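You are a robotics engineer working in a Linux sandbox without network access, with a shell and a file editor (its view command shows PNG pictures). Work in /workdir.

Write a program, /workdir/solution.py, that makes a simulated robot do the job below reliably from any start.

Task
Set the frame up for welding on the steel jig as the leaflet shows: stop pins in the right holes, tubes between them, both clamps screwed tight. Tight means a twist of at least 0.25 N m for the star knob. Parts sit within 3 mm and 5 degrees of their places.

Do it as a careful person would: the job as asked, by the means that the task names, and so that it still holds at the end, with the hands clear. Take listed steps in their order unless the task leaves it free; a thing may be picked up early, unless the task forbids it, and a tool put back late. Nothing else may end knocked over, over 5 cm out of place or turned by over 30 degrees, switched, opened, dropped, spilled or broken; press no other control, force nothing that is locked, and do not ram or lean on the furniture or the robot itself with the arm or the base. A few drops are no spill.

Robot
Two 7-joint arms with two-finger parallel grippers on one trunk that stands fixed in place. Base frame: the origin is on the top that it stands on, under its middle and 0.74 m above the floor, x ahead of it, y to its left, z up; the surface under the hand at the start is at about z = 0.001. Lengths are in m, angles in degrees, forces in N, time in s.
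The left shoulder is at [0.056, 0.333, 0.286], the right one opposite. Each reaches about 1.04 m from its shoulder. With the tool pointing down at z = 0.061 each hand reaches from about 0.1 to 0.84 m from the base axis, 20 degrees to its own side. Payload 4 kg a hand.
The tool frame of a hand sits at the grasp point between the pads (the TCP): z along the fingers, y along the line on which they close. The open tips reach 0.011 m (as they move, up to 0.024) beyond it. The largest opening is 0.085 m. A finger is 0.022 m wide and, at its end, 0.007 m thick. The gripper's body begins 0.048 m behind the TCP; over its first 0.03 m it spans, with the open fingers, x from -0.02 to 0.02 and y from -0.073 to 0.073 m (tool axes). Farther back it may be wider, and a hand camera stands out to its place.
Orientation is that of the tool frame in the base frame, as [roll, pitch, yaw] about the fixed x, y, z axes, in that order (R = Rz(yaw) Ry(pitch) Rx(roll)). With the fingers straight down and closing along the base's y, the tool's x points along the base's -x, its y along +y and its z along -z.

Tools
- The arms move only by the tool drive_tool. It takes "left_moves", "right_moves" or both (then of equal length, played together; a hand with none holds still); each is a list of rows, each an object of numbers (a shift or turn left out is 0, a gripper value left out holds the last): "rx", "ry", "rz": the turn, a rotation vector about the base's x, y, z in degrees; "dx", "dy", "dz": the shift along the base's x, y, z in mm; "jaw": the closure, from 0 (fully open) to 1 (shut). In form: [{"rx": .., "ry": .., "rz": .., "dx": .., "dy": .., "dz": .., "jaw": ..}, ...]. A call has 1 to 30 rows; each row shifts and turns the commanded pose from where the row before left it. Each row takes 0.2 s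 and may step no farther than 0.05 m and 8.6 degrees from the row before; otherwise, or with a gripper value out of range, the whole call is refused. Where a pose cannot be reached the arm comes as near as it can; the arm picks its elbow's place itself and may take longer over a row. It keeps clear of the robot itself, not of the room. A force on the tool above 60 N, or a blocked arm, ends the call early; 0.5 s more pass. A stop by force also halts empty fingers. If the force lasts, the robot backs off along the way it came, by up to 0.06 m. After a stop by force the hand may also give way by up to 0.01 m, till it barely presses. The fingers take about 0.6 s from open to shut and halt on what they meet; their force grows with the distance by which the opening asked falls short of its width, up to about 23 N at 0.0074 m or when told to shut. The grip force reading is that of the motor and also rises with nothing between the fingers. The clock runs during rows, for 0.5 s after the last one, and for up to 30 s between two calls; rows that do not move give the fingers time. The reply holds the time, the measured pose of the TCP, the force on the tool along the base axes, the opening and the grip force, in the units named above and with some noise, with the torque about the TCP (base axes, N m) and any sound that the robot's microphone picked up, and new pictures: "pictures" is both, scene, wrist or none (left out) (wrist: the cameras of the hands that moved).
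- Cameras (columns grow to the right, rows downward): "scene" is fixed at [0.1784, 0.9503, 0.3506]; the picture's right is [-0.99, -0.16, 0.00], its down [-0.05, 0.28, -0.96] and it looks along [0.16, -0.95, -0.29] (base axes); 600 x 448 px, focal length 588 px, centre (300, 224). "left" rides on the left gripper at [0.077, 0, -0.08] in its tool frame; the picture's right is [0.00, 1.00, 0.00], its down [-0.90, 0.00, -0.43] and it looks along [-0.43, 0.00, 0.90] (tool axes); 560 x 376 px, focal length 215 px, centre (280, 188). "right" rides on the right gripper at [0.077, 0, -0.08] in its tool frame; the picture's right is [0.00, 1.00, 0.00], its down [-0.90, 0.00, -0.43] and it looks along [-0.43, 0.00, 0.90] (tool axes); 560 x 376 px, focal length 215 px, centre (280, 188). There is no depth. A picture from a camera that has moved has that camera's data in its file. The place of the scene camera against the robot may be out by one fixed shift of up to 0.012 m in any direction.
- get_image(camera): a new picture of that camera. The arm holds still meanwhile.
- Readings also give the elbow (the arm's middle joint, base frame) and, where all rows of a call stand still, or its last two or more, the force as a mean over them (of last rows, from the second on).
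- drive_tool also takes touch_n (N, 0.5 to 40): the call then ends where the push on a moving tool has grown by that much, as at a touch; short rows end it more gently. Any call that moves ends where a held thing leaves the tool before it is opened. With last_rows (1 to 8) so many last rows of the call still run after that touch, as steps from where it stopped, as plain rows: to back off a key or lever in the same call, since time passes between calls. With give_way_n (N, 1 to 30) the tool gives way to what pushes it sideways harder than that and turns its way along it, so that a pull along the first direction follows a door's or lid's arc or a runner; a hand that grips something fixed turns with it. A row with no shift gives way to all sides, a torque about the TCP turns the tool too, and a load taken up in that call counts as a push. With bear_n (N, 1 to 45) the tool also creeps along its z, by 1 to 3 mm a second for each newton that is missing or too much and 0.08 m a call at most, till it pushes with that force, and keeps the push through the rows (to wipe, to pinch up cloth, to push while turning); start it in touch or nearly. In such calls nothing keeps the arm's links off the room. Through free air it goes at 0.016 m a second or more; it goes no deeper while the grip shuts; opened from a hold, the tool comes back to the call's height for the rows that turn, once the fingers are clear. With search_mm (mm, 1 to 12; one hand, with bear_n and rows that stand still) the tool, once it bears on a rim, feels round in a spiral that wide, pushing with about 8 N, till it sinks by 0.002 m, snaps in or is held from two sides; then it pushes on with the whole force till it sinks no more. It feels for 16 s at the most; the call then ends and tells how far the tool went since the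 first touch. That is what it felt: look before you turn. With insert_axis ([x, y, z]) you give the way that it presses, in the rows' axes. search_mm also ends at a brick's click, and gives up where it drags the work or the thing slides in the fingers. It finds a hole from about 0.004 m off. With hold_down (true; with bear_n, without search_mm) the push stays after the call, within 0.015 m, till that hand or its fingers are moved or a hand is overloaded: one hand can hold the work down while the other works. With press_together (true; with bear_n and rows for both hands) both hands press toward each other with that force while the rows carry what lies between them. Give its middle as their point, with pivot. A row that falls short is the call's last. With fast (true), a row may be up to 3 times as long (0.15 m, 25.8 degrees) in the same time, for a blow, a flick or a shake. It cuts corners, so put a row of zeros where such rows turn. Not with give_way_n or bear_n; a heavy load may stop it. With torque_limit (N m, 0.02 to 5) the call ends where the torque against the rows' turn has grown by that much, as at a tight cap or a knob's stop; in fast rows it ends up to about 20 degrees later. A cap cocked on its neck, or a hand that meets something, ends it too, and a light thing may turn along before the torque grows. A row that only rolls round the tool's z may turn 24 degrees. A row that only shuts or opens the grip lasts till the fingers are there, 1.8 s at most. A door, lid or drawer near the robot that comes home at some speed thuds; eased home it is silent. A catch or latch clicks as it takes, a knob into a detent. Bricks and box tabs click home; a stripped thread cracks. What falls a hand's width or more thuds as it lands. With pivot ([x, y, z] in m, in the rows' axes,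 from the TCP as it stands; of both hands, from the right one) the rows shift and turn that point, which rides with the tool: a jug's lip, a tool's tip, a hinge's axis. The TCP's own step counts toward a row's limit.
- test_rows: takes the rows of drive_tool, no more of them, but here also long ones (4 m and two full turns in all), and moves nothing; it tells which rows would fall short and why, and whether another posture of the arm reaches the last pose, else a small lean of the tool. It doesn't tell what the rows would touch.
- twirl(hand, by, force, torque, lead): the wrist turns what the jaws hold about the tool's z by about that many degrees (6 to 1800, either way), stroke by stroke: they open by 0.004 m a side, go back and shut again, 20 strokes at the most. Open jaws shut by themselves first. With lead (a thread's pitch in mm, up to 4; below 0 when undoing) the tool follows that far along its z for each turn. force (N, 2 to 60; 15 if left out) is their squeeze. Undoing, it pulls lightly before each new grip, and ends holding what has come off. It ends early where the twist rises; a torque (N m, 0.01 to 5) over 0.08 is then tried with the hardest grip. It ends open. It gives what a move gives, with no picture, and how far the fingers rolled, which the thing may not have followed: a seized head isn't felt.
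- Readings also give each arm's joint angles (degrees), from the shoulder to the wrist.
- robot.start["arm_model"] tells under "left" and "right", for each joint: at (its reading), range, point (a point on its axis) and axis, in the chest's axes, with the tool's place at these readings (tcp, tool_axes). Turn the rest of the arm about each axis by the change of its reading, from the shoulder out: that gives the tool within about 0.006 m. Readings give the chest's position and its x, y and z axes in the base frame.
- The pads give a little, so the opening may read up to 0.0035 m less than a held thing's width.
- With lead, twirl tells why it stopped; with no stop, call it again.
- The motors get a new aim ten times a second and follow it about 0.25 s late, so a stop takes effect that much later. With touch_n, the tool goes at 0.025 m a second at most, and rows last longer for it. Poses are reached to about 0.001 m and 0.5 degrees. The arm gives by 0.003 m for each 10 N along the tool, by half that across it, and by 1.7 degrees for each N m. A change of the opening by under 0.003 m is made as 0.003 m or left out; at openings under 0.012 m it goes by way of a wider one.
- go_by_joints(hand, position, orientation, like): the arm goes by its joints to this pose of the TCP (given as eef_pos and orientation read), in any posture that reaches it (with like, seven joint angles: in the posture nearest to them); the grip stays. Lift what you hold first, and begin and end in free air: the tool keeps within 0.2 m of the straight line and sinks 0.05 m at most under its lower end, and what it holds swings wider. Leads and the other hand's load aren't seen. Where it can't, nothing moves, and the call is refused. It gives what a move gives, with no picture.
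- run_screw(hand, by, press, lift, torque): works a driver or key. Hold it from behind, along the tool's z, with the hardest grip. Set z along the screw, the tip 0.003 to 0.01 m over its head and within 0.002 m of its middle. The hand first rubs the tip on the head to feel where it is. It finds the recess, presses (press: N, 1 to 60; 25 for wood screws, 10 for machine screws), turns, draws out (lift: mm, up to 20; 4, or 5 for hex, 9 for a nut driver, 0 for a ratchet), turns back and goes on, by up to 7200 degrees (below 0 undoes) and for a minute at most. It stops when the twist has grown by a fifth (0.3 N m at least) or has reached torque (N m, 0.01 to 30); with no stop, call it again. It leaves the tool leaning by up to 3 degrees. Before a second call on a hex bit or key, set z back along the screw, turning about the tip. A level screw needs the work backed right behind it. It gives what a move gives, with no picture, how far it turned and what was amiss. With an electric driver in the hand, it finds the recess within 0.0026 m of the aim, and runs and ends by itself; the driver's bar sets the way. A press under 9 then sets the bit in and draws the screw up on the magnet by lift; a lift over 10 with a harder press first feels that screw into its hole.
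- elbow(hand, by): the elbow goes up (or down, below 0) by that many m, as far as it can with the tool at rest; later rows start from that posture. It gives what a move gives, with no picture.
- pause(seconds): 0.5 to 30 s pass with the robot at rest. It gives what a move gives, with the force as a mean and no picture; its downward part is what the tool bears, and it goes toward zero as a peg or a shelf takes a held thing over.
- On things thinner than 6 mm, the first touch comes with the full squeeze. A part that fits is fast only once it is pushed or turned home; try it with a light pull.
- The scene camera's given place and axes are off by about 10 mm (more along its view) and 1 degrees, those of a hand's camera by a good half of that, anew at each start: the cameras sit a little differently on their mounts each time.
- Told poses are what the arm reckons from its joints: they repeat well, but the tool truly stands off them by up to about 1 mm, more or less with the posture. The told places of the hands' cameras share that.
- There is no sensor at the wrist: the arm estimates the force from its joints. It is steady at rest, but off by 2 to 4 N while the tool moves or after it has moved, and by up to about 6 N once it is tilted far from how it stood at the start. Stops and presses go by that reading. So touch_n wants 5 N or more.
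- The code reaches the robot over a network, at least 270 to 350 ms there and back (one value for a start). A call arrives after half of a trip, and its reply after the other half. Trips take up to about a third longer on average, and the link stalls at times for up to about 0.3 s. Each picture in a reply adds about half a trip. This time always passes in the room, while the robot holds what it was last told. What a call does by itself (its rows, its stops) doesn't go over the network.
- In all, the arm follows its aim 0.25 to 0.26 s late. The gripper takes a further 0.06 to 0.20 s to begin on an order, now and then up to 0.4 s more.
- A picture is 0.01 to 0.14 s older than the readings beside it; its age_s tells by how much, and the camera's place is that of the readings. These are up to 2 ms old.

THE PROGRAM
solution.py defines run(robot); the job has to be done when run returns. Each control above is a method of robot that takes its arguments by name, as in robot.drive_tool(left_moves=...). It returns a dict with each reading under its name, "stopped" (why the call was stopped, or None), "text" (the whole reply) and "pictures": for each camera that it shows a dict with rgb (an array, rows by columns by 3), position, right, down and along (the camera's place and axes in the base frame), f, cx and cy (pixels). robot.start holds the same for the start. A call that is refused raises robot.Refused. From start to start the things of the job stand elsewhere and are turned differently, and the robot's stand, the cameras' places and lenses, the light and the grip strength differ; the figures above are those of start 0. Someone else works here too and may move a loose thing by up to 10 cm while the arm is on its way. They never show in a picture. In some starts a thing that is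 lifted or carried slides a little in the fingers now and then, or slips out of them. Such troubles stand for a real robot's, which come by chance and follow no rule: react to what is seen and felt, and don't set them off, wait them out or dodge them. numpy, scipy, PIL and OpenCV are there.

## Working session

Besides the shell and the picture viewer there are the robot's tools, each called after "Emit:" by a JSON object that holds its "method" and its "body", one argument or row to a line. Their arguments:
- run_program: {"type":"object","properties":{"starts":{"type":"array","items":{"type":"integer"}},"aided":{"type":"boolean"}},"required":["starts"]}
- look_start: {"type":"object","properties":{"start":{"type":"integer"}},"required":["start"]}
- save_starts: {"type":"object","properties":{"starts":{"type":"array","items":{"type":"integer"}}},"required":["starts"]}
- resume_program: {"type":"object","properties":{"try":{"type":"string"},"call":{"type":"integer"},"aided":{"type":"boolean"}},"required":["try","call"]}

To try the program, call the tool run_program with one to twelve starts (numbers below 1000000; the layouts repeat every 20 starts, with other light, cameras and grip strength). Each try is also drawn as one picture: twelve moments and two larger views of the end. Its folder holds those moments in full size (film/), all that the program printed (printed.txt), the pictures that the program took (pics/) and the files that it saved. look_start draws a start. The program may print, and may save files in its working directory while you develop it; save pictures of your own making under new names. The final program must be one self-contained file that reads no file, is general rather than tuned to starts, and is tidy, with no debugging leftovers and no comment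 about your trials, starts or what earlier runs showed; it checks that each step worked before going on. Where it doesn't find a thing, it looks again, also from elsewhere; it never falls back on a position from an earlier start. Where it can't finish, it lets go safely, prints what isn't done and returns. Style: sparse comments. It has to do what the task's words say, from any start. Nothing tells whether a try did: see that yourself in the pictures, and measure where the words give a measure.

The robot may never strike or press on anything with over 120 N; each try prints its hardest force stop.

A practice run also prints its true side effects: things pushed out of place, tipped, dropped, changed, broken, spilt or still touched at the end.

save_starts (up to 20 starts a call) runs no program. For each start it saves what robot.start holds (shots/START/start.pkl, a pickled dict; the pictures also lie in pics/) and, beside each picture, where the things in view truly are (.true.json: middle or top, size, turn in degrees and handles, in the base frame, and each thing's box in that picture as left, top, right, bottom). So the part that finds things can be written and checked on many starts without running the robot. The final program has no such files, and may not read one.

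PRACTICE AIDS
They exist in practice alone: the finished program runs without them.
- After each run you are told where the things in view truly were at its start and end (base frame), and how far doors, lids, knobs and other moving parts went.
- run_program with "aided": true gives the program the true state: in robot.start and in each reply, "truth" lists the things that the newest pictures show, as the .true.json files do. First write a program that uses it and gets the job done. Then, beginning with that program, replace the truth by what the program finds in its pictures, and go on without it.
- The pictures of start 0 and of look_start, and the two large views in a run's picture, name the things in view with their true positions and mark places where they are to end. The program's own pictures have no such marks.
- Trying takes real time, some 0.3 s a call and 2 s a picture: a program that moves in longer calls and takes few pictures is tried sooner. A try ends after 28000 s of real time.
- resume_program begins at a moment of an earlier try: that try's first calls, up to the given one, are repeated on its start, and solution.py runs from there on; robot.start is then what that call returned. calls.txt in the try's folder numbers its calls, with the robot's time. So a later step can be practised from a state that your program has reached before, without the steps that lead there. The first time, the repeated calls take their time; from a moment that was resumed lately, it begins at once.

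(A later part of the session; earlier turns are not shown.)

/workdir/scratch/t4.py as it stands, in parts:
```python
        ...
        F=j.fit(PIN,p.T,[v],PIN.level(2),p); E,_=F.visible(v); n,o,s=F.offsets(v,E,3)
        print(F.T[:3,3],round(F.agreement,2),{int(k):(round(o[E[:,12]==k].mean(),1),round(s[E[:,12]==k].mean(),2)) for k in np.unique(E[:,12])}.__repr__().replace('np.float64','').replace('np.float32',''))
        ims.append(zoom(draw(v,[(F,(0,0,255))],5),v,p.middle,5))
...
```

Emit:
{"method": "run_program", "body": {
  "starts": [0,1,2],
  "aided": true
}}

```text
start 0: the program ran to its end; ended at 1673 s after 835 calls; force stops 0; side effects: none; picture: runs/009_start0/film.png
truly, at the start (base frame, m): stop pin middle [0.288, 0.364, 0.035], turned -90.0 degrees; stop pin middle [0.35, 0.364, 0.035], turned -90.0 degrees; stop pin middle [0.412, 0.364, 0.035], turned -90.0 degrees; stop pin middle [0.474, 0.364, 0.035], turned -90.0 degrees; stop pin middle [0.288, 0.306, 0.035], turned -90.0 degrees; stop pin middle [0.35, 0.306, 0.035], turned -90.0 degrees; stop pin middle [0.412, 0.306, 0.035], turned -90.0 degrees; stop pin middle [0.474, 0.306, 0.035], turned -90.0 degrees; long tube middle [0.296, 0.225, 0.013], turned -172.0 degrees; short tube middle [0.409, -0.299, 0.013], turned 1.0 degrees; long tube middle [0.438, -0.215, 0.013], turned 13.0 degrees; short tube middle [0.427, -0.349, 0.013], turned 3.0 degrees; cross tube middle [0.442, -0.425, 0.013], turned -62.0 degrees; clamp bar middle [0.187, -0.166, 0.008], turned 108.0 degrees; clamp bar middle [0.21, -0.37, 0.008], turned -120.0 degrees; star knob middle [0.518, 0.448, 0.014], turned 143.0 degrees
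truly, at the end (base frame, m): stop pin middle [0.281, 0.105, 0.044], turned -140.0 degrees; stop pin middle [0.331, 0.156, 0.044], turned -132.0 degrees; stop pin middle [0.431, 0.155, 0.044], turned -125.0 degrees; stop pin middle [0.481, 0.105, 0.044], turned -127.0 degrees; stop pin middle [0.281, -0.095, 0.044], turned -114.0 degrees; stop pin middle [0.431, -0.145, 0.044], turned -144.0 degrees; stop pin middle [0.481, -0.095, 0.044], turned -125.0 degrees; long tube middle [0.298, 0.233, 0.013], turned -165.0 degrees; short tube middle [0.381, 0.131, 0.048], turned 180.0 degrees; long tube middle [0.456, 0.004, 0.048], turned 90.0 degrees; short tube middle [0.381, -0.118, 0.048], turned 0.0 degrees; cross tube middle [0.38, 0.002, 0.048], turned -89.0 degrees; clamp bar middle [0.344, 0.032, 0.063], turned 88.0 degrees; clamp bar middle [0.382, 0.043, 0.081], turned -2.0 degrees; star knob middle [0.518, 0.448, 0.014], turned 143.0 degrees; star knob middle [0.418, 0.233, 0.013], turned -169.0 degrees
trouble: the stop pin slipped out
trouble: the long tube slipped out
trouble: no grip for the long tube at x = -74 mm, y = 0 mm on the jig
trouble: no grip for the long tube at x = -74 mm, y = 0 mm on the jig
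trouble: no grip for the long tube at x = -74 mm, y = 0 mm on the jig
trouble: the short tube is not where it was expected
trouble: no grip for the short tube at x = 0 mm, y = -124 mm on the jig
trouble: no grip for the short tube at x = 0 mm, y = -124 mm on the jig
trouble: no grip for the short tube at x = 0 mm, y = -124 mm on the jig
trouble: the clamp bar slipped out
trouble: the clamp bar slipped out
trouble: the clamp bar slipped out
trouble: the clamp bar at x = 0 mm, y = 50 mm on the jig does not go in
trouble: no grip for the clamp bar at x = 0 mm, y = -50 mm on the jig
trouble: no grip for the clamp bar at x = 0 mm, y = -50 mm on the jig
trouble: no grip for the clamp bar at x = 0 mm, y = -50 mm on the jig
trouble: no grip for the clamp bar at x = 0 mm, y = -50 mm on the jig
trouble: the star knob at x = 0 mm, y = 50 mm on the jig does not go in
  return _methods._mean(a, axis=axis, dtype=dtype,
  ret = ret.dtype.type(ret / rcount)
trouble: the star knob could not be taken
trouble: the star knob could not be taken
trouble: the star knob is not where it was expected
trouble: the star knob is not where it was expected
trouble: the star knob is not where it was expected
trouble: the star knob is not where it was expected
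trouble: the star knob is not where it was expected
not done: long tube at x = -74 mm, y = 0 mm on the jig
not done: short tube at x = 0 mm, y = -124 mm on the jig
not done: clamp bar at x = 0 mm, y = 50 mm on the jig
not done: clamp bar at x = 0 mm, y = -50 mm on the jig
not done: star knob at x = 0 mm, y = 50 mm on the jig
not done: star knob at x = 0 mm, y = -50 mm on the jig
clock 1672.9

start 1: the program ran to its end; ended at 756 s after 396 calls; force stops 0; side effects: none; picture: runs/009_start1/film.png
truly, at the start (base frame, m): stop pin middle [0.288, 0.464, 0.035], turned -90.0 degrees; stop pin middle [0.35, 0.464, 0.035], turned -90.0 degrees; stop pin middle [0.412, 0.464, 0.035], turned -90.0 degrees; stop pin middle [0.474, 0.464, 0.035], turned -90.0 degrees; stop pin middle [0.288, 0.406, 0.035], turned -90.0 degrees; stop pin middle [0.35, 0.406, 0.035], turned -90.0 degrees; stop pin middle [0.412, 0.406, 0.035], turned -90.0 degrees; stop pin middle [0.474, 0.406, 0.035], turned -90.0 degrees; long tube middle [0.395, 0.331, 0.013], turned 180.0 degrees; short tube middle [0.471, -0.197, 0.013], turned -1.0 degrees; long tube middle [0.389, -0.125, 0.013], turned 1.0 degrees; short tube middle [0.446, -0.253, 0.013], turned -3.0 degrees; cross tube middle [0.495, -0.312, 0.013], turned 79.0 degrees; clamp bar middle [0.142, -0.143, 0.008], turned 8.0 degrees; clamp bar middle [0.247, -0.314, 0.008], turned 30.0 degrees; star knob middle [0.49, 0.565, 0.014], turned -48.0 degrees
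truly, at the end (base frame, m): stop pin middle [0.281, 0.205, 0.044], turned -156.0 degrees; stop pin middle [0.331, 0.256, 0.044], turned -136.0 degrees; stop pin middle [0.431, 0.255, 0.044], turned -121.0 degrees; stop pin middle [0.481, 0.205, 0.044], turned -135.0 degrees; stop pin middle [0.281, 0.005, 0.044], turned -165.0 degrees; stop pin middle [0.331, -0.045, 0.044], turned -159.0 degrees; stop pin middle [0.431, -0.045, 0.044], turned -142.0 degrees; stop pin middle [0.481, 0.005, 0.044], turned -136.0 degrees; long tube middle [0.456, 0.106, 0.048], turned 90.0 degrees; short tube middle [0.383, 0.23, 0.048], turned -180.0 degrees; long tube middle [0.306, 0.106, 0.048], turned -90.0 degrees; short tube middle [0.446, -0.253, 0.013], turned -3.0 degrees; cross tube middle [0.381, 0.106, 0.048], turned 90.0 degrees; clamp bar middle [0.381, 0.155, 0.068], turned 0.0 degrees; clamp bar middle [0.381, 0.056, 0.068], turned 0.0 degrees; star knob middle [0.49, 0.565, 0.014], turned -48.0 degrees
trouble: the short tube is not where it was expected
trouble: no grip for the short tube at x = 0 mm, y = 124 mm on the jig
trouble: no grip for the short tube at x = 0 mm, y = 124 mm on the jig
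trouble: no grip for the short tube at x = 0 mm, y = 124 mm on the jig
trouble: no grip for the short tube at x = 0 mm, y = -124 mm on the jig
trouble: no grip for the short tube at x = 0 mm, y = -124 mm on the jig
trouble: no grip for the short tube at x = 0 mm, y = -124 mm on the jig
trouble: no grip for the short tube at x = 0 mm, y = -124 mm on the jig
trouble: the clamp bar is not where it was expected
trouble: no grip for the star knob at x = 0 mm, y = 50 mm on the jig
trouble: no grip for the star knob at x = 0 mm, y = 50 mm on the jig
trouble: no grip for the star knob at x = 0 mm, y = 50 mm on the jig
trouble: no grip for the star knob at x = 0 mm, y = 50 mm on the jig
trouble: no grip for the star knob at x = 0 mm, y = -50 mm on the jig
trouble: no grip for the star knob at x = 0 mm, y = -50 mm on the jig
trouble: no grip for the star knob at x = 0 mm, y = -50 mm on the jig
trouble: no grip for the star knob at x = 0 mm, y = -50 mm on the jig
not done: short tube at x = 0 mm, y = 124 mm on the jig
not done: short tube at x = 0 mm, y = -124 mm on the jig
not done: star knob at x = 0 mm, y = 50 mm on the jig
not done: star knob at x = 0 mm, y = -50 mm on the jig
clock 755.5

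start 2: the program ran to its end; ended at 1307 s after 638 calls; force stops 0; side effects: none; picture: runs/009_start2/film.png
truly, at the start (base frame, m): stop pin middle [0.288, 0.264, 0.035], turned -90.0 degrees; stop pin middle [0.35, 0.264, 0.035], turned -90.0 degrees; stop pin middle [0.412, 0.264, 0.035], turned -90.0 degrees; stop pin middle [0.474, 0.264, 0.035], turned -90.0 degrees; stop pin middle [0.288, 0.206, 0.035], turned -90.0 degrees; stop pin middle [0.35, 0.206, 0.035], turned -90.0 degrees; stop pin middle [0.412, 0.206, 0.035], turned -90.0 degrees; stop pin middle [0.474, 0.206, 0.035], turned -90.0 degrees; long tube middle [0.386, 0.141, 0.013], turned -177.0 degrees; short tube middle [0.506, -0.383, 0.013], turned 1.0 degrees; long tube middle [0.369, -0.316, 0.013], turned 0.0 degrees; short tube middle [0.434, -0.444, 0.013], turned 8.0 degrees; cross tube middle [0.534, -0.519, 0.013], turned -92.0 degrees; clamp bar middle [0.274, -0.469, 0.008], turned 74.0 degrees; clamp bar middle [0.204, -0.43, 0.008], turned 89.0 degrees; star knob middle [0.563, 0.232, 0.014], turned -41.0 degrees
truly, at the end (base frame, m): stop pin middle [0.281, 0.005, 0.044], turned -136.0 degrees; stop pin middle [0.331, 0.055, 0.044], turned -102.0 degrees; stop pin middle [0.431, 0.055, 0.044], turned -114.0 degrees; stop pin middle [0.481, 0.005, 0.044], turned -121.0 degrees; stop pin middle [0.281, -0.195, 0.044], turned -135.0 degrees; stop pin middle [0.331, -0.245, 0.044], turned -141.0 degrees; stop pin middle [0.431, -0.245, 0.044], turned -135.0 degrees; stop pin middle [0.482, -0.195, 0.044], turned -126.0 degrees; long tube middle [0.306, -0.096, 0.048], turned -90.0 degrees; short tube middle [0.381, 0.029, 0.048], turned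 -180.0 degrees; long tube middle [0.456, -0.095, 0.048], turned 90.0 degrees; short tube middle [0.381, -0.218, 0.048], turned 0.0 degrees; cross tube middle [0.381, -0.096, 0.048], turned -90.0 degrees; clamp bar middle [0.381, -0.145, 0.068], turned 180.0 degrees; clamp bar middle [0.381, -0.045, 0.068], turned -180.0 degrees; star knob middle [0.157, 0.285, 0.014], turned 156.0 degrees
trouble: the stop pin slipped out
trouble: the stop pin slipped out
trouble: the stop pin slipped out
trouble: the star knob at x = 0 mm, y = 50 mm on the jig does not go in
  return _methods._mean(a, axis=axis, dtype=dtype,
  ret = ret.dtype.type(ret / rcount)
trouble: no grip for the star knob at x = 0 mm, y = 50 mm on the jig
trouble: no grip for the star knob at x = 0 mm, y = 50 mm on the jig
trouble: no grip for the star knob at x = 0 mm, y = 50 mm on the jig
trouble: no grip for the star knob at x = 0 mm, y = -50 mm on the jig
trouble: no grip for the star knob at x = 0 mm, y = -50 mm on the jig
trouble: no grip for the star knob at x = 0 mm, y = -50 mm on the jig
trouble: no grip for the star knob at x = 0 mm, y = -50 mm on the jig
not done: star knob at x = 0 mm, y = 50 mm on the jig
not done: star knob at x = 0 mm, y = -50 mm on the jig
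clock 1306.6
```

```bash
cd /workdir; sed -i 's/ *$//' runs/009_start*/log.txt; grep -v "  part \|view survey\|view calib" runs/009_start1/log.txt | sed 's/np.float64//; s/array//' | cut -c1-170 | awk 'NR<=34 || (NR>=104 && NR<=215)'
```

```text
[7 11s]   view find_the_jig right [0.412 0.058 0.415] [ 36  27   9  74 -24  81  96]
[16 28s]   # joints right [34. 22.  0. 92.  0. 66. -0.] [34.1, 22.3, -0.2, 91.3, 0.2, 66.7, -0.3]
[23 38s] calibrated right 5 (381.0 105.3 35.0 y-0.0 t0.0) [ 0.0825  0.0032 -0.0825] [131.5781 139.2188 138.5781]
[26 48s]   # joints right [-62.  15.   0.  92.   0.  73.  -0.] [-61.1, 15.3, 1.5, 91.8, -0.5, 73.2, 0.6]
[30 60s]   # joints left [ 60.  19.  -0. 105.   0.  56. 115.] [58.8, 19.2, -0.8, 104.3, 0.1, 56.6, 115.1]
[37 71s]   # joints left [47. 36. -0. 69. -0. 76.  0.] [47.4, 35.6, 0.1, 68.8, -0.1, 75.8, 0.0]
[41 80s]   # joints left [  8.  15.  -0. 122.  -0.  42. -60.] [8.5, 15.4, 0.9, 122.2, -0.3, 42.4, -59.5]
[45 85s] calibrated left 5 (380.8 105.1 35.0 y0.0 t0.0) [ 0.079   0.0034 -0.0826] [129.6826 129.543  126.3125]
[45 85s] leaflet [-0.245  0.195]
[53 108s]   # joints right [-15.  14.   0. 104. -20.  69. 114.] [-16.1, 14.2, -1.0, 103.9, -20.4, 68.5, 113.9]
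[57 120s]   # joints right [-62.  15.   0.  92.  -0.  73.  -0.] [-61.7, 15.1, 0.7, 92.0, -0.3, 72.8, 0.7]
[61 134s]   # joints left [ 59.  22.  -0.  93. -20.  57.  70.] [58.9, 21.8, -0.5, 92.5, -20.4, 57.2, 70.7]
[66 151s]   # joints left [-62.  15.  -0.  92.   0.  73.  -0.] [-61.7, 15.1, 0.7, 92.0, -0.3, 73.0, 0.5]
[70 164s]   # joints right [ 56.  14.   0. 104. -21.  65. 103.] [55.6, 14.3, -0.4, 103.8, -22.0, 64.9, 104.0]
[77 181s]   # joints right [-62.  15.   0.  92.  -0.  73.  -0.] [-61.6, 15.1, 1.0, 91.9, -0.5, 73.0, 0.6]
[86 202s]   # joints left [ 86.  14.  -0. 104. -14.  46.  42.] [86.8, 14.4, 0.9, 103.4, -15.5, 46.7, 43.3]
[91 219s]   # joints left [-62.  15.  -0.  92.  -0.  73.   0.] [-61.5, 15.2, 1.0, 91.9, -0.4, 73.1, 0.4]
[94 225s]   # joints right [  9.  13.   0. 106.   4.  42. -12.] [8.0, 13.1, -1.0, 105.5, 4.6, 42.0, -11.7]
[101 244s]   # joints right [-62.  15.   0.  92.  -0.  73.   0.] [-61.6, 15.1, 0.8, 91.9, -0.3, 73.0, 0.7]
[104 247s] missing []
[104 247s] plan stop pin (411.8 406.2 26.0 y21.5 t0.0) ('left', '(411.8 406.2 55.0 y51.5 t180.0)', (0.037), 'G', ([-0.   ,  0.   ,  0.029]))
[107 252s]   view pick left [0.464 0.466 0.223] [-19  21  -8 116   4  43 -44]
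[107 252s]    fit spot stop pin (411.8 406.0 26.0 y15.7 t0.0) sh1.00 ag0.98 ti0.96 err[-0.2  0.   0. ] yaw-90.0 tilt0
[111 258s] pick True gap 0.0248
[114 265s]    fit in_hand stop pin (431.3 -44.8 70.6 y-179.5 t0.9) sh1.00 ag0.88 ti0.92 err[ 0.1  0.3 -0.4] yaw-141.0 tilt0
[114 265s]   in hand True (0.2 -0.2 29.5 y179.9 t179.2) [-0.1 -0.8 -0.1] jig (0.1 0.3 0.0 y-0.0 t0.0)
[118 270s]   homed [-0.2 -0.9 22.2] [-0.21  0.21 -0.02] [ 33  45 -20  85  17  53 -58]
[119 272s]   down True [ 0.3 -0.1 -0.2] [-0.2, 0.7, -1.6]
[122 276s]    fit check stop pin (430.9 -45.0 35.0 y174.9 t0.0) sh1.00 ag1.00 ti0.96 err[-0.1  0.   0. ] yaw-142.0 tilt0
[122 276s] CHECK stop pin at x = 50 mm, y = -150 mm on the jig True (0.0 -0.2 0.0 y-5.1 t0.0)
[122 276s] plan stop pin (350.0 406.3 26.0 y23.6 t0.0) ('left', '(350.0 406.3 55.0 y-51.4 t180.0)', (0.037), 'G', ([-0.   ,  0.   ,  0.029]))
[125 283s]   # joints left [-15.  14.  -0. 127.   0.  39.  66.] [-15.3, 14.1, -0.5, 126.8, 0.3, 39.2, 66.0]
[126 284s]   view pick left [0.397 0.342 0.222] [-15  14   0 127   0  39  66]
[126 284s]    fit spot stop pin (350.0 405.8 26.0 y39.7 t0.0) sh1.00 ag1.00 ti0.57 err[-0.  -0.2  0. ] yaw-90.0 tilt0
[250 482s] plan long tube (394.7 330.1 -0.0 y179.6 t0.0) ('left', '(394.7 330.1 26.5 y-0.4 t180.0)', (0.037), 'G', ([-0.   ,  0.   ,  0.027]))
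[253 488s]   view pick left [0.475 0.325 0.249] [ -2  15  -3 118   1  47  -1]
[253 488s]    fit spot long tube (394.7 330.3 -0.0 y179.8 t0.0) sh1.00 ag0.96 ti0.96 err[-0.3 -0.7 -0.5] yaw180.0 tilt0
[257 494s] pick True gap 0.0248
[260 500s]    fit in_hand long tube (452.8 103.6 89.6 y90.4 t0.1) sh0.60 ag0.85 ti0.88 err[-0.2 -1.4  0.1] yaw90.0 tilt0
[260 500s]   in hand True (0.7 0.0 26.9 y180.0 t179.8) [-0.1 -0.1 -0. ] jig (0.4 -0.2 0.0 y0.0 t0.0)
[262 503s]   down False [ 122.2 -149.8    8.1] [0.2, 2.0, -0.6]
[266 507s]   homed [-0.1  0.1  2.9] [0.26 0.08 0.26] [ 14  40 -23 102  23  42  40]
[267 509s]   down True [ 0.1 -0.6  0.5] [0.6, -0.2, -0.4]
[270 513s]    fit check long tube (455.4 105.7 35.0 y90.3 t0.0) sh1.00 ag0.99 ti0.95 err[-0.6 -0.3 -0.5] yaw90.0 tilt0
[270 513s] CHECK long tube at x = 74 mm, y = 0 mm on the jig True (0.5 -0.8 0.0 y0.3 t0.0)
[270 513s] plan long tube (389.1 -125.1 0.0 y1.0 t0.0) ('left', '(389.1 -125.1 26.5 y1.0 t180.0)', (0.037), 'G', ([ 0.   , -0.   ,  0.027]))
[273 518s]   view pick left [ 0.47  -0.127  0.249] [ 51  41  -4  73   3  66 -57]
[273 518s]    fit spot long tube (388.6 -124.8 0.0 y1.1 t0.0) sh1.00 ag0.95 ti0.93 err[-0.4  0.2 -0.5] yaw1.0 tilt0
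[277 524s] pick True gap 0.0252
[280 530s]    fit in_hand long tube (312.2 103.6 90.3 y-89.9 t0.3) sh0.60 ag0.80 ti0.81 err[ 0.3 -0.5 -0.2] yaw-90.0 tilt0
[280 530s]   in hand True (1.3 -0.1 25.6 y0.2 t179.9) [0.1 0.  0.2] jig (0.0 0.2 0.0 y-0.0 t0.0)
[282 534s]   down False [-143.5    0.2   10. ] [0.4, 1.2, -1.4]
[286 538s]   homed [ 0.  -0.8  4.1] [ 0.07 -0.31  0.06] [ 24  30 -24 126  27  28  20]
[287 539s]   down True [0.  0.2 0.3] [0.4, 0.3, -0.5]
[290 543s]    fit check long tube (306.7 106.2 35.0 y-89.9 t0.0) sh1.00 ag0.99 ti0.94 err[ 0.7  0.2 -0.5] yaw-90.0 tilt0
[290 543s] CHECK long tube at x = -74 mm, y = 0 mm on the jig True (-0.8 -0.7 0.0 y0.1 t0.0)
[290 543s] plan short tube (471.1 -197.1 0.0 y-1.4 t0.0) ('right', '(471.1 -197.1 26.5 y-1.4 t180.0)', (0.037), 'G', ([ 0.   , -0.   ,  0.027]))
[295 556s]   view pick right [ 0.553 -0.202  0.195] [  2  33 -22 105  17  46 -35]
[295 556s]    fit spot short tube (471.2 -197.1 0.0 y-1.4 t0.0) sh1.00 ag1.00 ti0.95 err[ 0.2 -0.1 -0.5] yaw-1.0 tilt0
[299 562s] pick True gap 0.0248
[303 572s]    fit in_hand short tube (380.0 229.3 90.9 y-179.7 t0.2) sh1.00 ag0.94 ti0.85 err[-2.1  0.4  0.4] yaw-180.0 tilt0
[303 572s]   in hand True (0.8 0.1 27.3 y-0.1 t179.7) [ 0.  -0.3 -0.1] jig (-0.3 0.0 0.0 y0.0 t0.0)
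[307 576s]   homed [-0.9  0.4 41.9] [ 0.3  -0.01  0.23] [ 41  67 -58  52  52  81  96]
[308 580s]   down True [-0.1  0.3  0.9] [-2.3, 0.0, 3.2]
[311 584s]    fit check short tube (381.9 230.1 35.0 y-179.8 t0.0) sh1.00 ag0.47 ti0.85 err[-1.1  0.1 -0.5] yaw-180.0 tilt0
[311 584s] check raised the short tube is not where it was expected
[311 584s] fill raised the short tube is not where it was expected
[314 591s]   # joints right [ 49.  46.   0.  70. -21.  60.  81.] [47.2, 45.9, -2.8, 69.3, -19.4, 59.9, 80.1]
[315 592s]   view seek right [0.372 0.245 0.26 ] [ 47  46  -3  69 -19  60  80]
[315 592s]    fit seek short tube (382.6 230.3 35.0 y-179.9 t0.0) sh1.00 ag0.79 ti0.91 err[-0.4  0.3 -0.5] yaw-180.0 tilt0
[315 592s]    fit seek short tube (382.5 230.3 35.0 y-179.9 t0.0) sh1.00 ag0.78 ti0.91 err[-0.5  0.3 -0.5] yaw-180.0 tilt0
[315 592s]    fit seek short tube (378.4 242.7 47.5 y0.2 t90.0) sh1.00 ag0.95 ti0.86 err[-4.6  0.2 -0.5] yaw-180.0 tilt0
[315 592s]    fit seek short tube (375.8 217.7 47.5 y-179.9 t90.0) sh1.00 ag0.95 ti0.88 err[-7.2  0.2 -0.5] yaw-180.0 tilt0
[315 592s]    fit seek short tube (443.9 160.2 47.5 y90.2 t90.0) sh1.00 ag0.91 ti0.79 no truth
[315 592s]    fit seek short tube (293.9 149.3 47.5 y89.9 t90.0) sh1.00 ag0.86 ti0.89 no truth
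[315 592s]    fit seek short tube (369.9 242.7 47.5 y0.1 t90.0) sh1.00 ag0.89 ti0.88 err[-13.    0.2  -0.5] yaw-180.0 tilt0
[315 592s]    fit seek short tube (293.9 174.8 47.5 y90.1 t90.0) sh1.00 ag0.78 ti0.79 err[-76.6 -55.2  -0.5] yaw-180.0 tilt0
[315 592s]    fit seek short tube (379.5 217.8 47.5 y0.1 t90.0) sh1.00 ag0.87 ti0.83 err[-3.5  0.3 -0.5] yaw-180.0 tilt0
[315 592s]    fit seek short tube (379.6 242.8 47.5 y-179.9 t90.0) sh1.00 ag0.89 ti0.86 err[-3.4  0.3 -0.5] yaw-180.0 tilt0
[315 592s]    fit seek short tube (355.0 242.7 47.5 y-179.9 t90.0) sh1.00 ag0.81 ti0.85 err[-28.    0.2  -0.5] yaw-180.0 tilt0
[315 592s]    fit seek short tube (405.4 217.9 47.5 y0.4 t90.0) sh1.00 ag0.84 ti0.85 err[22.3  0.4 -0.5] yaw-180.0 tilt0
[315 592s]    fit seek short tube (468.9 157.5 47.5 y90.0 t90.0) sh1.00 ag0.88 ti0.81 no truth
[315 592s]    fit seek short tube (318.9 156.8 47.5 y90.1 t90.0) sh1.00 ag0.82 ti0.88 no truth
[315 592s] plan short tube (378.4 242.7 47.5 y0.2 t90.0) None
[315 592s] fill raised no grip for the short tube at x = 0 mm, y = 124 mm on the jig
[315 592s] plan short tube (378.4 242.7 47.5 y0.2 t90.0) None
[315 592s] fill raised no grip for the short tube at x = 0 mm, y = 124 mm on the jig
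[315 592s] plan short tube (378.4 242.7 47.5 y0.2 t90.0) None
[315 592s] fill raised no grip for the short tube at x = 0 mm, y = 124 mm on the jig
[315 592s] plan short tube (378.4 242.7 47.5 y0.2 t90.0) None
[315 592s] fill raised no grip for the short tube at x = 0 mm, y = -124 mm on the jig
[315 592s] plan short tube (378.4 242.7 47.5 y0.2 t90.0) None
[315 592s] fill raised no grip for the short tube at x = 0 mm, y = -124 mm on the jig
[315 592s] plan short tube (378.4 242.7 47.5 y0.2 t90.0) None
[315 592s] fill raised no grip for the short tube at x = 0 mm, y = -124 mm on the jig
[315 592s] plan short tube (378.4 242.7 47.5 y0.2 t90.0) None
[315 592s] fill raised no grip for the short tube at x = 0 mm, y = -124 mm on the jig
[315 592s] plan cross tube (495.2 -312.0 -0.0 y169.2 t0.0) ('right', '(495.2 -312.0 26.5 y-10.8 t180.0)', (0.037), 'G', ([-0.   ,  0.   ,  0.027]))
[318 604s]   # joints right [  2.  31.   0. 105.  -0.  44. -13.] [2.4, 31.0, 0.4, 104.7, -0.4, 44.3, -12.7]
[319 605s]   view pick right [ 0.576 -0.331  0.194] [  2  31   0 105   0  44 -13]
[319 605s]    fit spot cross tube (495.8 -312.2 -0.0 y169.2 t0.0) sh1.00 ag0.97 ti0.97 err[ 0.8 -0.2 -0.5] yaw79.0 tilt0
[323 611s] pick True gap 0.0252
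[326 619s]    fit in_hand cross tube (381.4 106.0 76.4 y180.0 t0.1) sh1.00 ag0.83 ti0.95 err[ 0.5 -0.  -0.1] yaw90.0 tilt0
[326 619s]   in hand True (0.1 -0.0 26.9 y179.8 t180.0) [ 0.  -0.  -0.2] jig (0.1 -0.1 0.0 y0.0 t0.0)
[330 623s]   homed [ 1.   0.7 28.2] [-0.1   0.09 -0.  ] [ 52  44  -2  83   2  53 -55]
[331 626s]   down True [0.6 0.8 0.2] [-2.4, -0.6, 2.4]
[334 630s]    fit check cross tube (381.4 106.6 35.0 y179.9 t0.0) sh1.00 ag0.84 ti0.97 err[ 0.4  0.6 -0.5] yaw90.0 tilt0
[334 630s] CHECK cross tube at x = 0 mm, y = 0 mm on the jig True (0.4 1.4 -0.0 y-0.1 t0.0)
[334 630s] plan clamp bar (142.4 -142.7 -0.0 y7.7 t0.0) ('left', '(142.4 -142.7 26.3 y7.7 t180.0)', (0.04), 'G', ([-0.   ,  0.   ,  0.026]))
[337 640s]   # joints right [-62.  15.   0.  92.   0.  73.  -0.] [-62.0, 15.0, 0.2, 92.0, 0.1, 72.9, 0.3]
[340 648s]   view pick left [ 0.224 -0.137  0.195] [ 68  37 -18  95  14  50 -99]
[340 648s]    fit spot clamp bar (142.0 -142.5 -0.0 y7.8 t0.0) sh1.00 ag1.00 ti0.96 err[-0.   0.5 -0.5] yaw8.0 tilt0
[344 653s] pick True gap 0.0279
[347 661s]    fit in_hand clamp bar (381.4 155.8 101.9 y-179.6 t0.5) sh1.00 ag0.99 ti0.57 err[ 0.4 -0.2 -0.6] yaw0.0 tilt0
[347 661s]   in hand True (-0.2 -0.1 26.4 y179.9 t179.9) [-0.  -0.1 -0.1] jig (0.1 0.5 0.0 y0.0 t0.0)
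[351 666s]   homed [ 0.2 -0.2 28.7] [-0.23 -0.42  0.45] [ 13  25 -20 117  13  39 -42]
[352 669s]   down True [ 0.6 -0.  -0.2] [1.5, 0.7, 1.4]
[355 673s]    fit check clamp bar (380.7 155.5 60.0 y-179.6 t0.0) sh1.00 ag0.89 ti0.93 err[-0.3  0.5 -0.5] yaw0.0 tilt0
[355 673s] CHECK clamp bar at x = 0 mm, y = 50 mm on the jig True (-0.1 0.1 -0.0 y0.3 t0.0)
[355 673s] plan clamp bar (247.1 -313.7 -0.0 y29.6 t0.0) ('left', '(247.1 -313.7 26.3 y29.6 t180.0)', (0.04), 'G', ([-0.   ,  0.   ,  0.026]))
[358 678s]   view pick left [ 0.317 -0.276  0.194] [  70   61  -11   44   10   76 -108]
[358 678s]    fit spot clamp bar (246.8 -313.8 0.0 y29.8 t0.0) sh1.00 ag1.00 ti0.96 err[-0.2  0.2 -0.5] yaw30.0 tilt0
[364 686s] pick False gap 0.0401
[364 686s] plan clamp bar (246.8 -313.8 0.0 y29.8 t0.0) ('left', '(246.8 -313.8 26.3 y-150.2 t180.0)', (0.04), 'G', ([-0.   ,  0.   ,  0.026]))
[367 696s]   # joints left [74. 60. -0. 44. -0. 76. 76.] [73.2, 60.4, -2.0, 43.1, 1.9, 76.6, 75.6]
[368 697s]   view pick left [ 0.176 -0.351  0.193] [73 60 -2 43  2 77 76]
[368 697s]    fit spot clamp bar (247.8 -316.6 0.0 y29.2 t0.0) sh1.00 ag0.00 ti0.00 err[-65.2  21.4  -0.5] yaw34.0 tilt0
[368 697s]    fit spot clamp bar (272.7 -330.8 -0.0 y34.0 t0.0) sh1.00 ag0.08 ti0.02 err[-40.3   7.2  -0.5] yaw34.0 tilt0
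[368 697s] pick raised the clamp bar is not where it was expected
[368 697s] fill raised the clamp bar is not where it was expected
[371 700s]   view seek left [ 0.265 -0.283  0.259] [ 55  43  -8  76 -15  52  68]
[371 700s]    fit seek clamp bar (312.5 -338.5 0.0 y33.9 t0.0) sh1.00 ag0.98 ti0.96 err[-0.5 -0.5 -0.5] yaw34.0 tilt0
[371 700s] plan clamp bar (312.5 -338.5 0.0 y33.9 t0.0) ('right', '(312.5 -338.5 26.3 y33.9 t180.0)', (0.04), 'G', ([-0.   ,  0.   ,  0.026]))
[374 712s]   # joints left [-62.  15.  -0.  92.   0.  73.  -0.] [-61.7, 15.1, 0.6, 92.1, -0.2, 72.9, 0.3]
[377 719s]   # joints right [ -2.  14.   0. 137.   0.  29.  36.] [-2.6, 13.7, -0.8, 136.9, 0.6, 29.5, 35.3]
[378 720s]   view pick right [ 0.383 -0.294  0.193] [ -3  14  -1 137   1  30  35]
[378 720s]    fit spot clamp bar (313.1 -337.9 0.0 y33.8 t0.0) sh1.00 ag1.00 ti0.96 err[ 0.1  0.1 -0.5] yaw34.0 tilt0
[382 726s] pick True gap 0.0279
[385 733s]    fit in_hand clamp bar (380.8 56.0 102.1 y-179.8 t0.3) sh1.00 ag1.00 ti0.59 err[-0.2  0.  -0.4] yaw0.0 tilt1
[385 733s]   in hand True (-0.8 0.1 26.7 y180.0 t179.9) [ 0.1 -0.  -0. ] jig (-0.0 -0.0 0.0 y-0.0 t0.0)
[389 738s]   homed [ 0.5 -0.6 29.4] [ 0.28 -0.04 -0.27] [ 54  37   6  91  -5  52 -46]
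[390 741s]   down True [ 0.  -0.1 -0.3] [-1.0, 0.0, 0.0]
[393 744s]    fit check clamp bar (381.7 55.7 60.0 y179.6 t0.0) sh1.00 ag0.96 ti0.96 err[ 0.7 -0.3 -0.5] yaw0.0 tilt0
[393 744s] CHECK clamp bar at x = 0 mm, y = -50 mm on the jig True (0.7 0.5 -0.0 y-0.4 t0.0)
[393 744s] plan star knob (127.9 454.2 0.0 y34.2 t0.0) None
[393 744s] fill raised no grip for the star knob at x = 0 mm, y = 50 mm on the jig
```

```bash
cd /workdir && wc -l src/*.py && cat build.sh && ls runs | tail -20
```

```text
  157 src/10_geometry.py
  107 src/15_parts.py
  186 src/20_vision.py
  149 src/25_fit.py
  203 src/30_arm.py
  233 src/40_bench.py
  283 src/50_job.py
   11 src/90_run.py
   67 src/dev_log.py
 1396 total
#!/bin/sh
cd /workdir; cat src/[0-9]*.py > solution.py
[ -n "$1" ] && cat src/dev_$1.py >> solution.py
python3 -c "import ast;ast.parse(open('solution.py').read())" && wc -l solution.py
002_start0
003_start0
004_start0
005_start0
006_start0
007_start0
007_start1
007_start6
007_start9
008_start1
008_start2
009_start0
009_start1
009_start2
```

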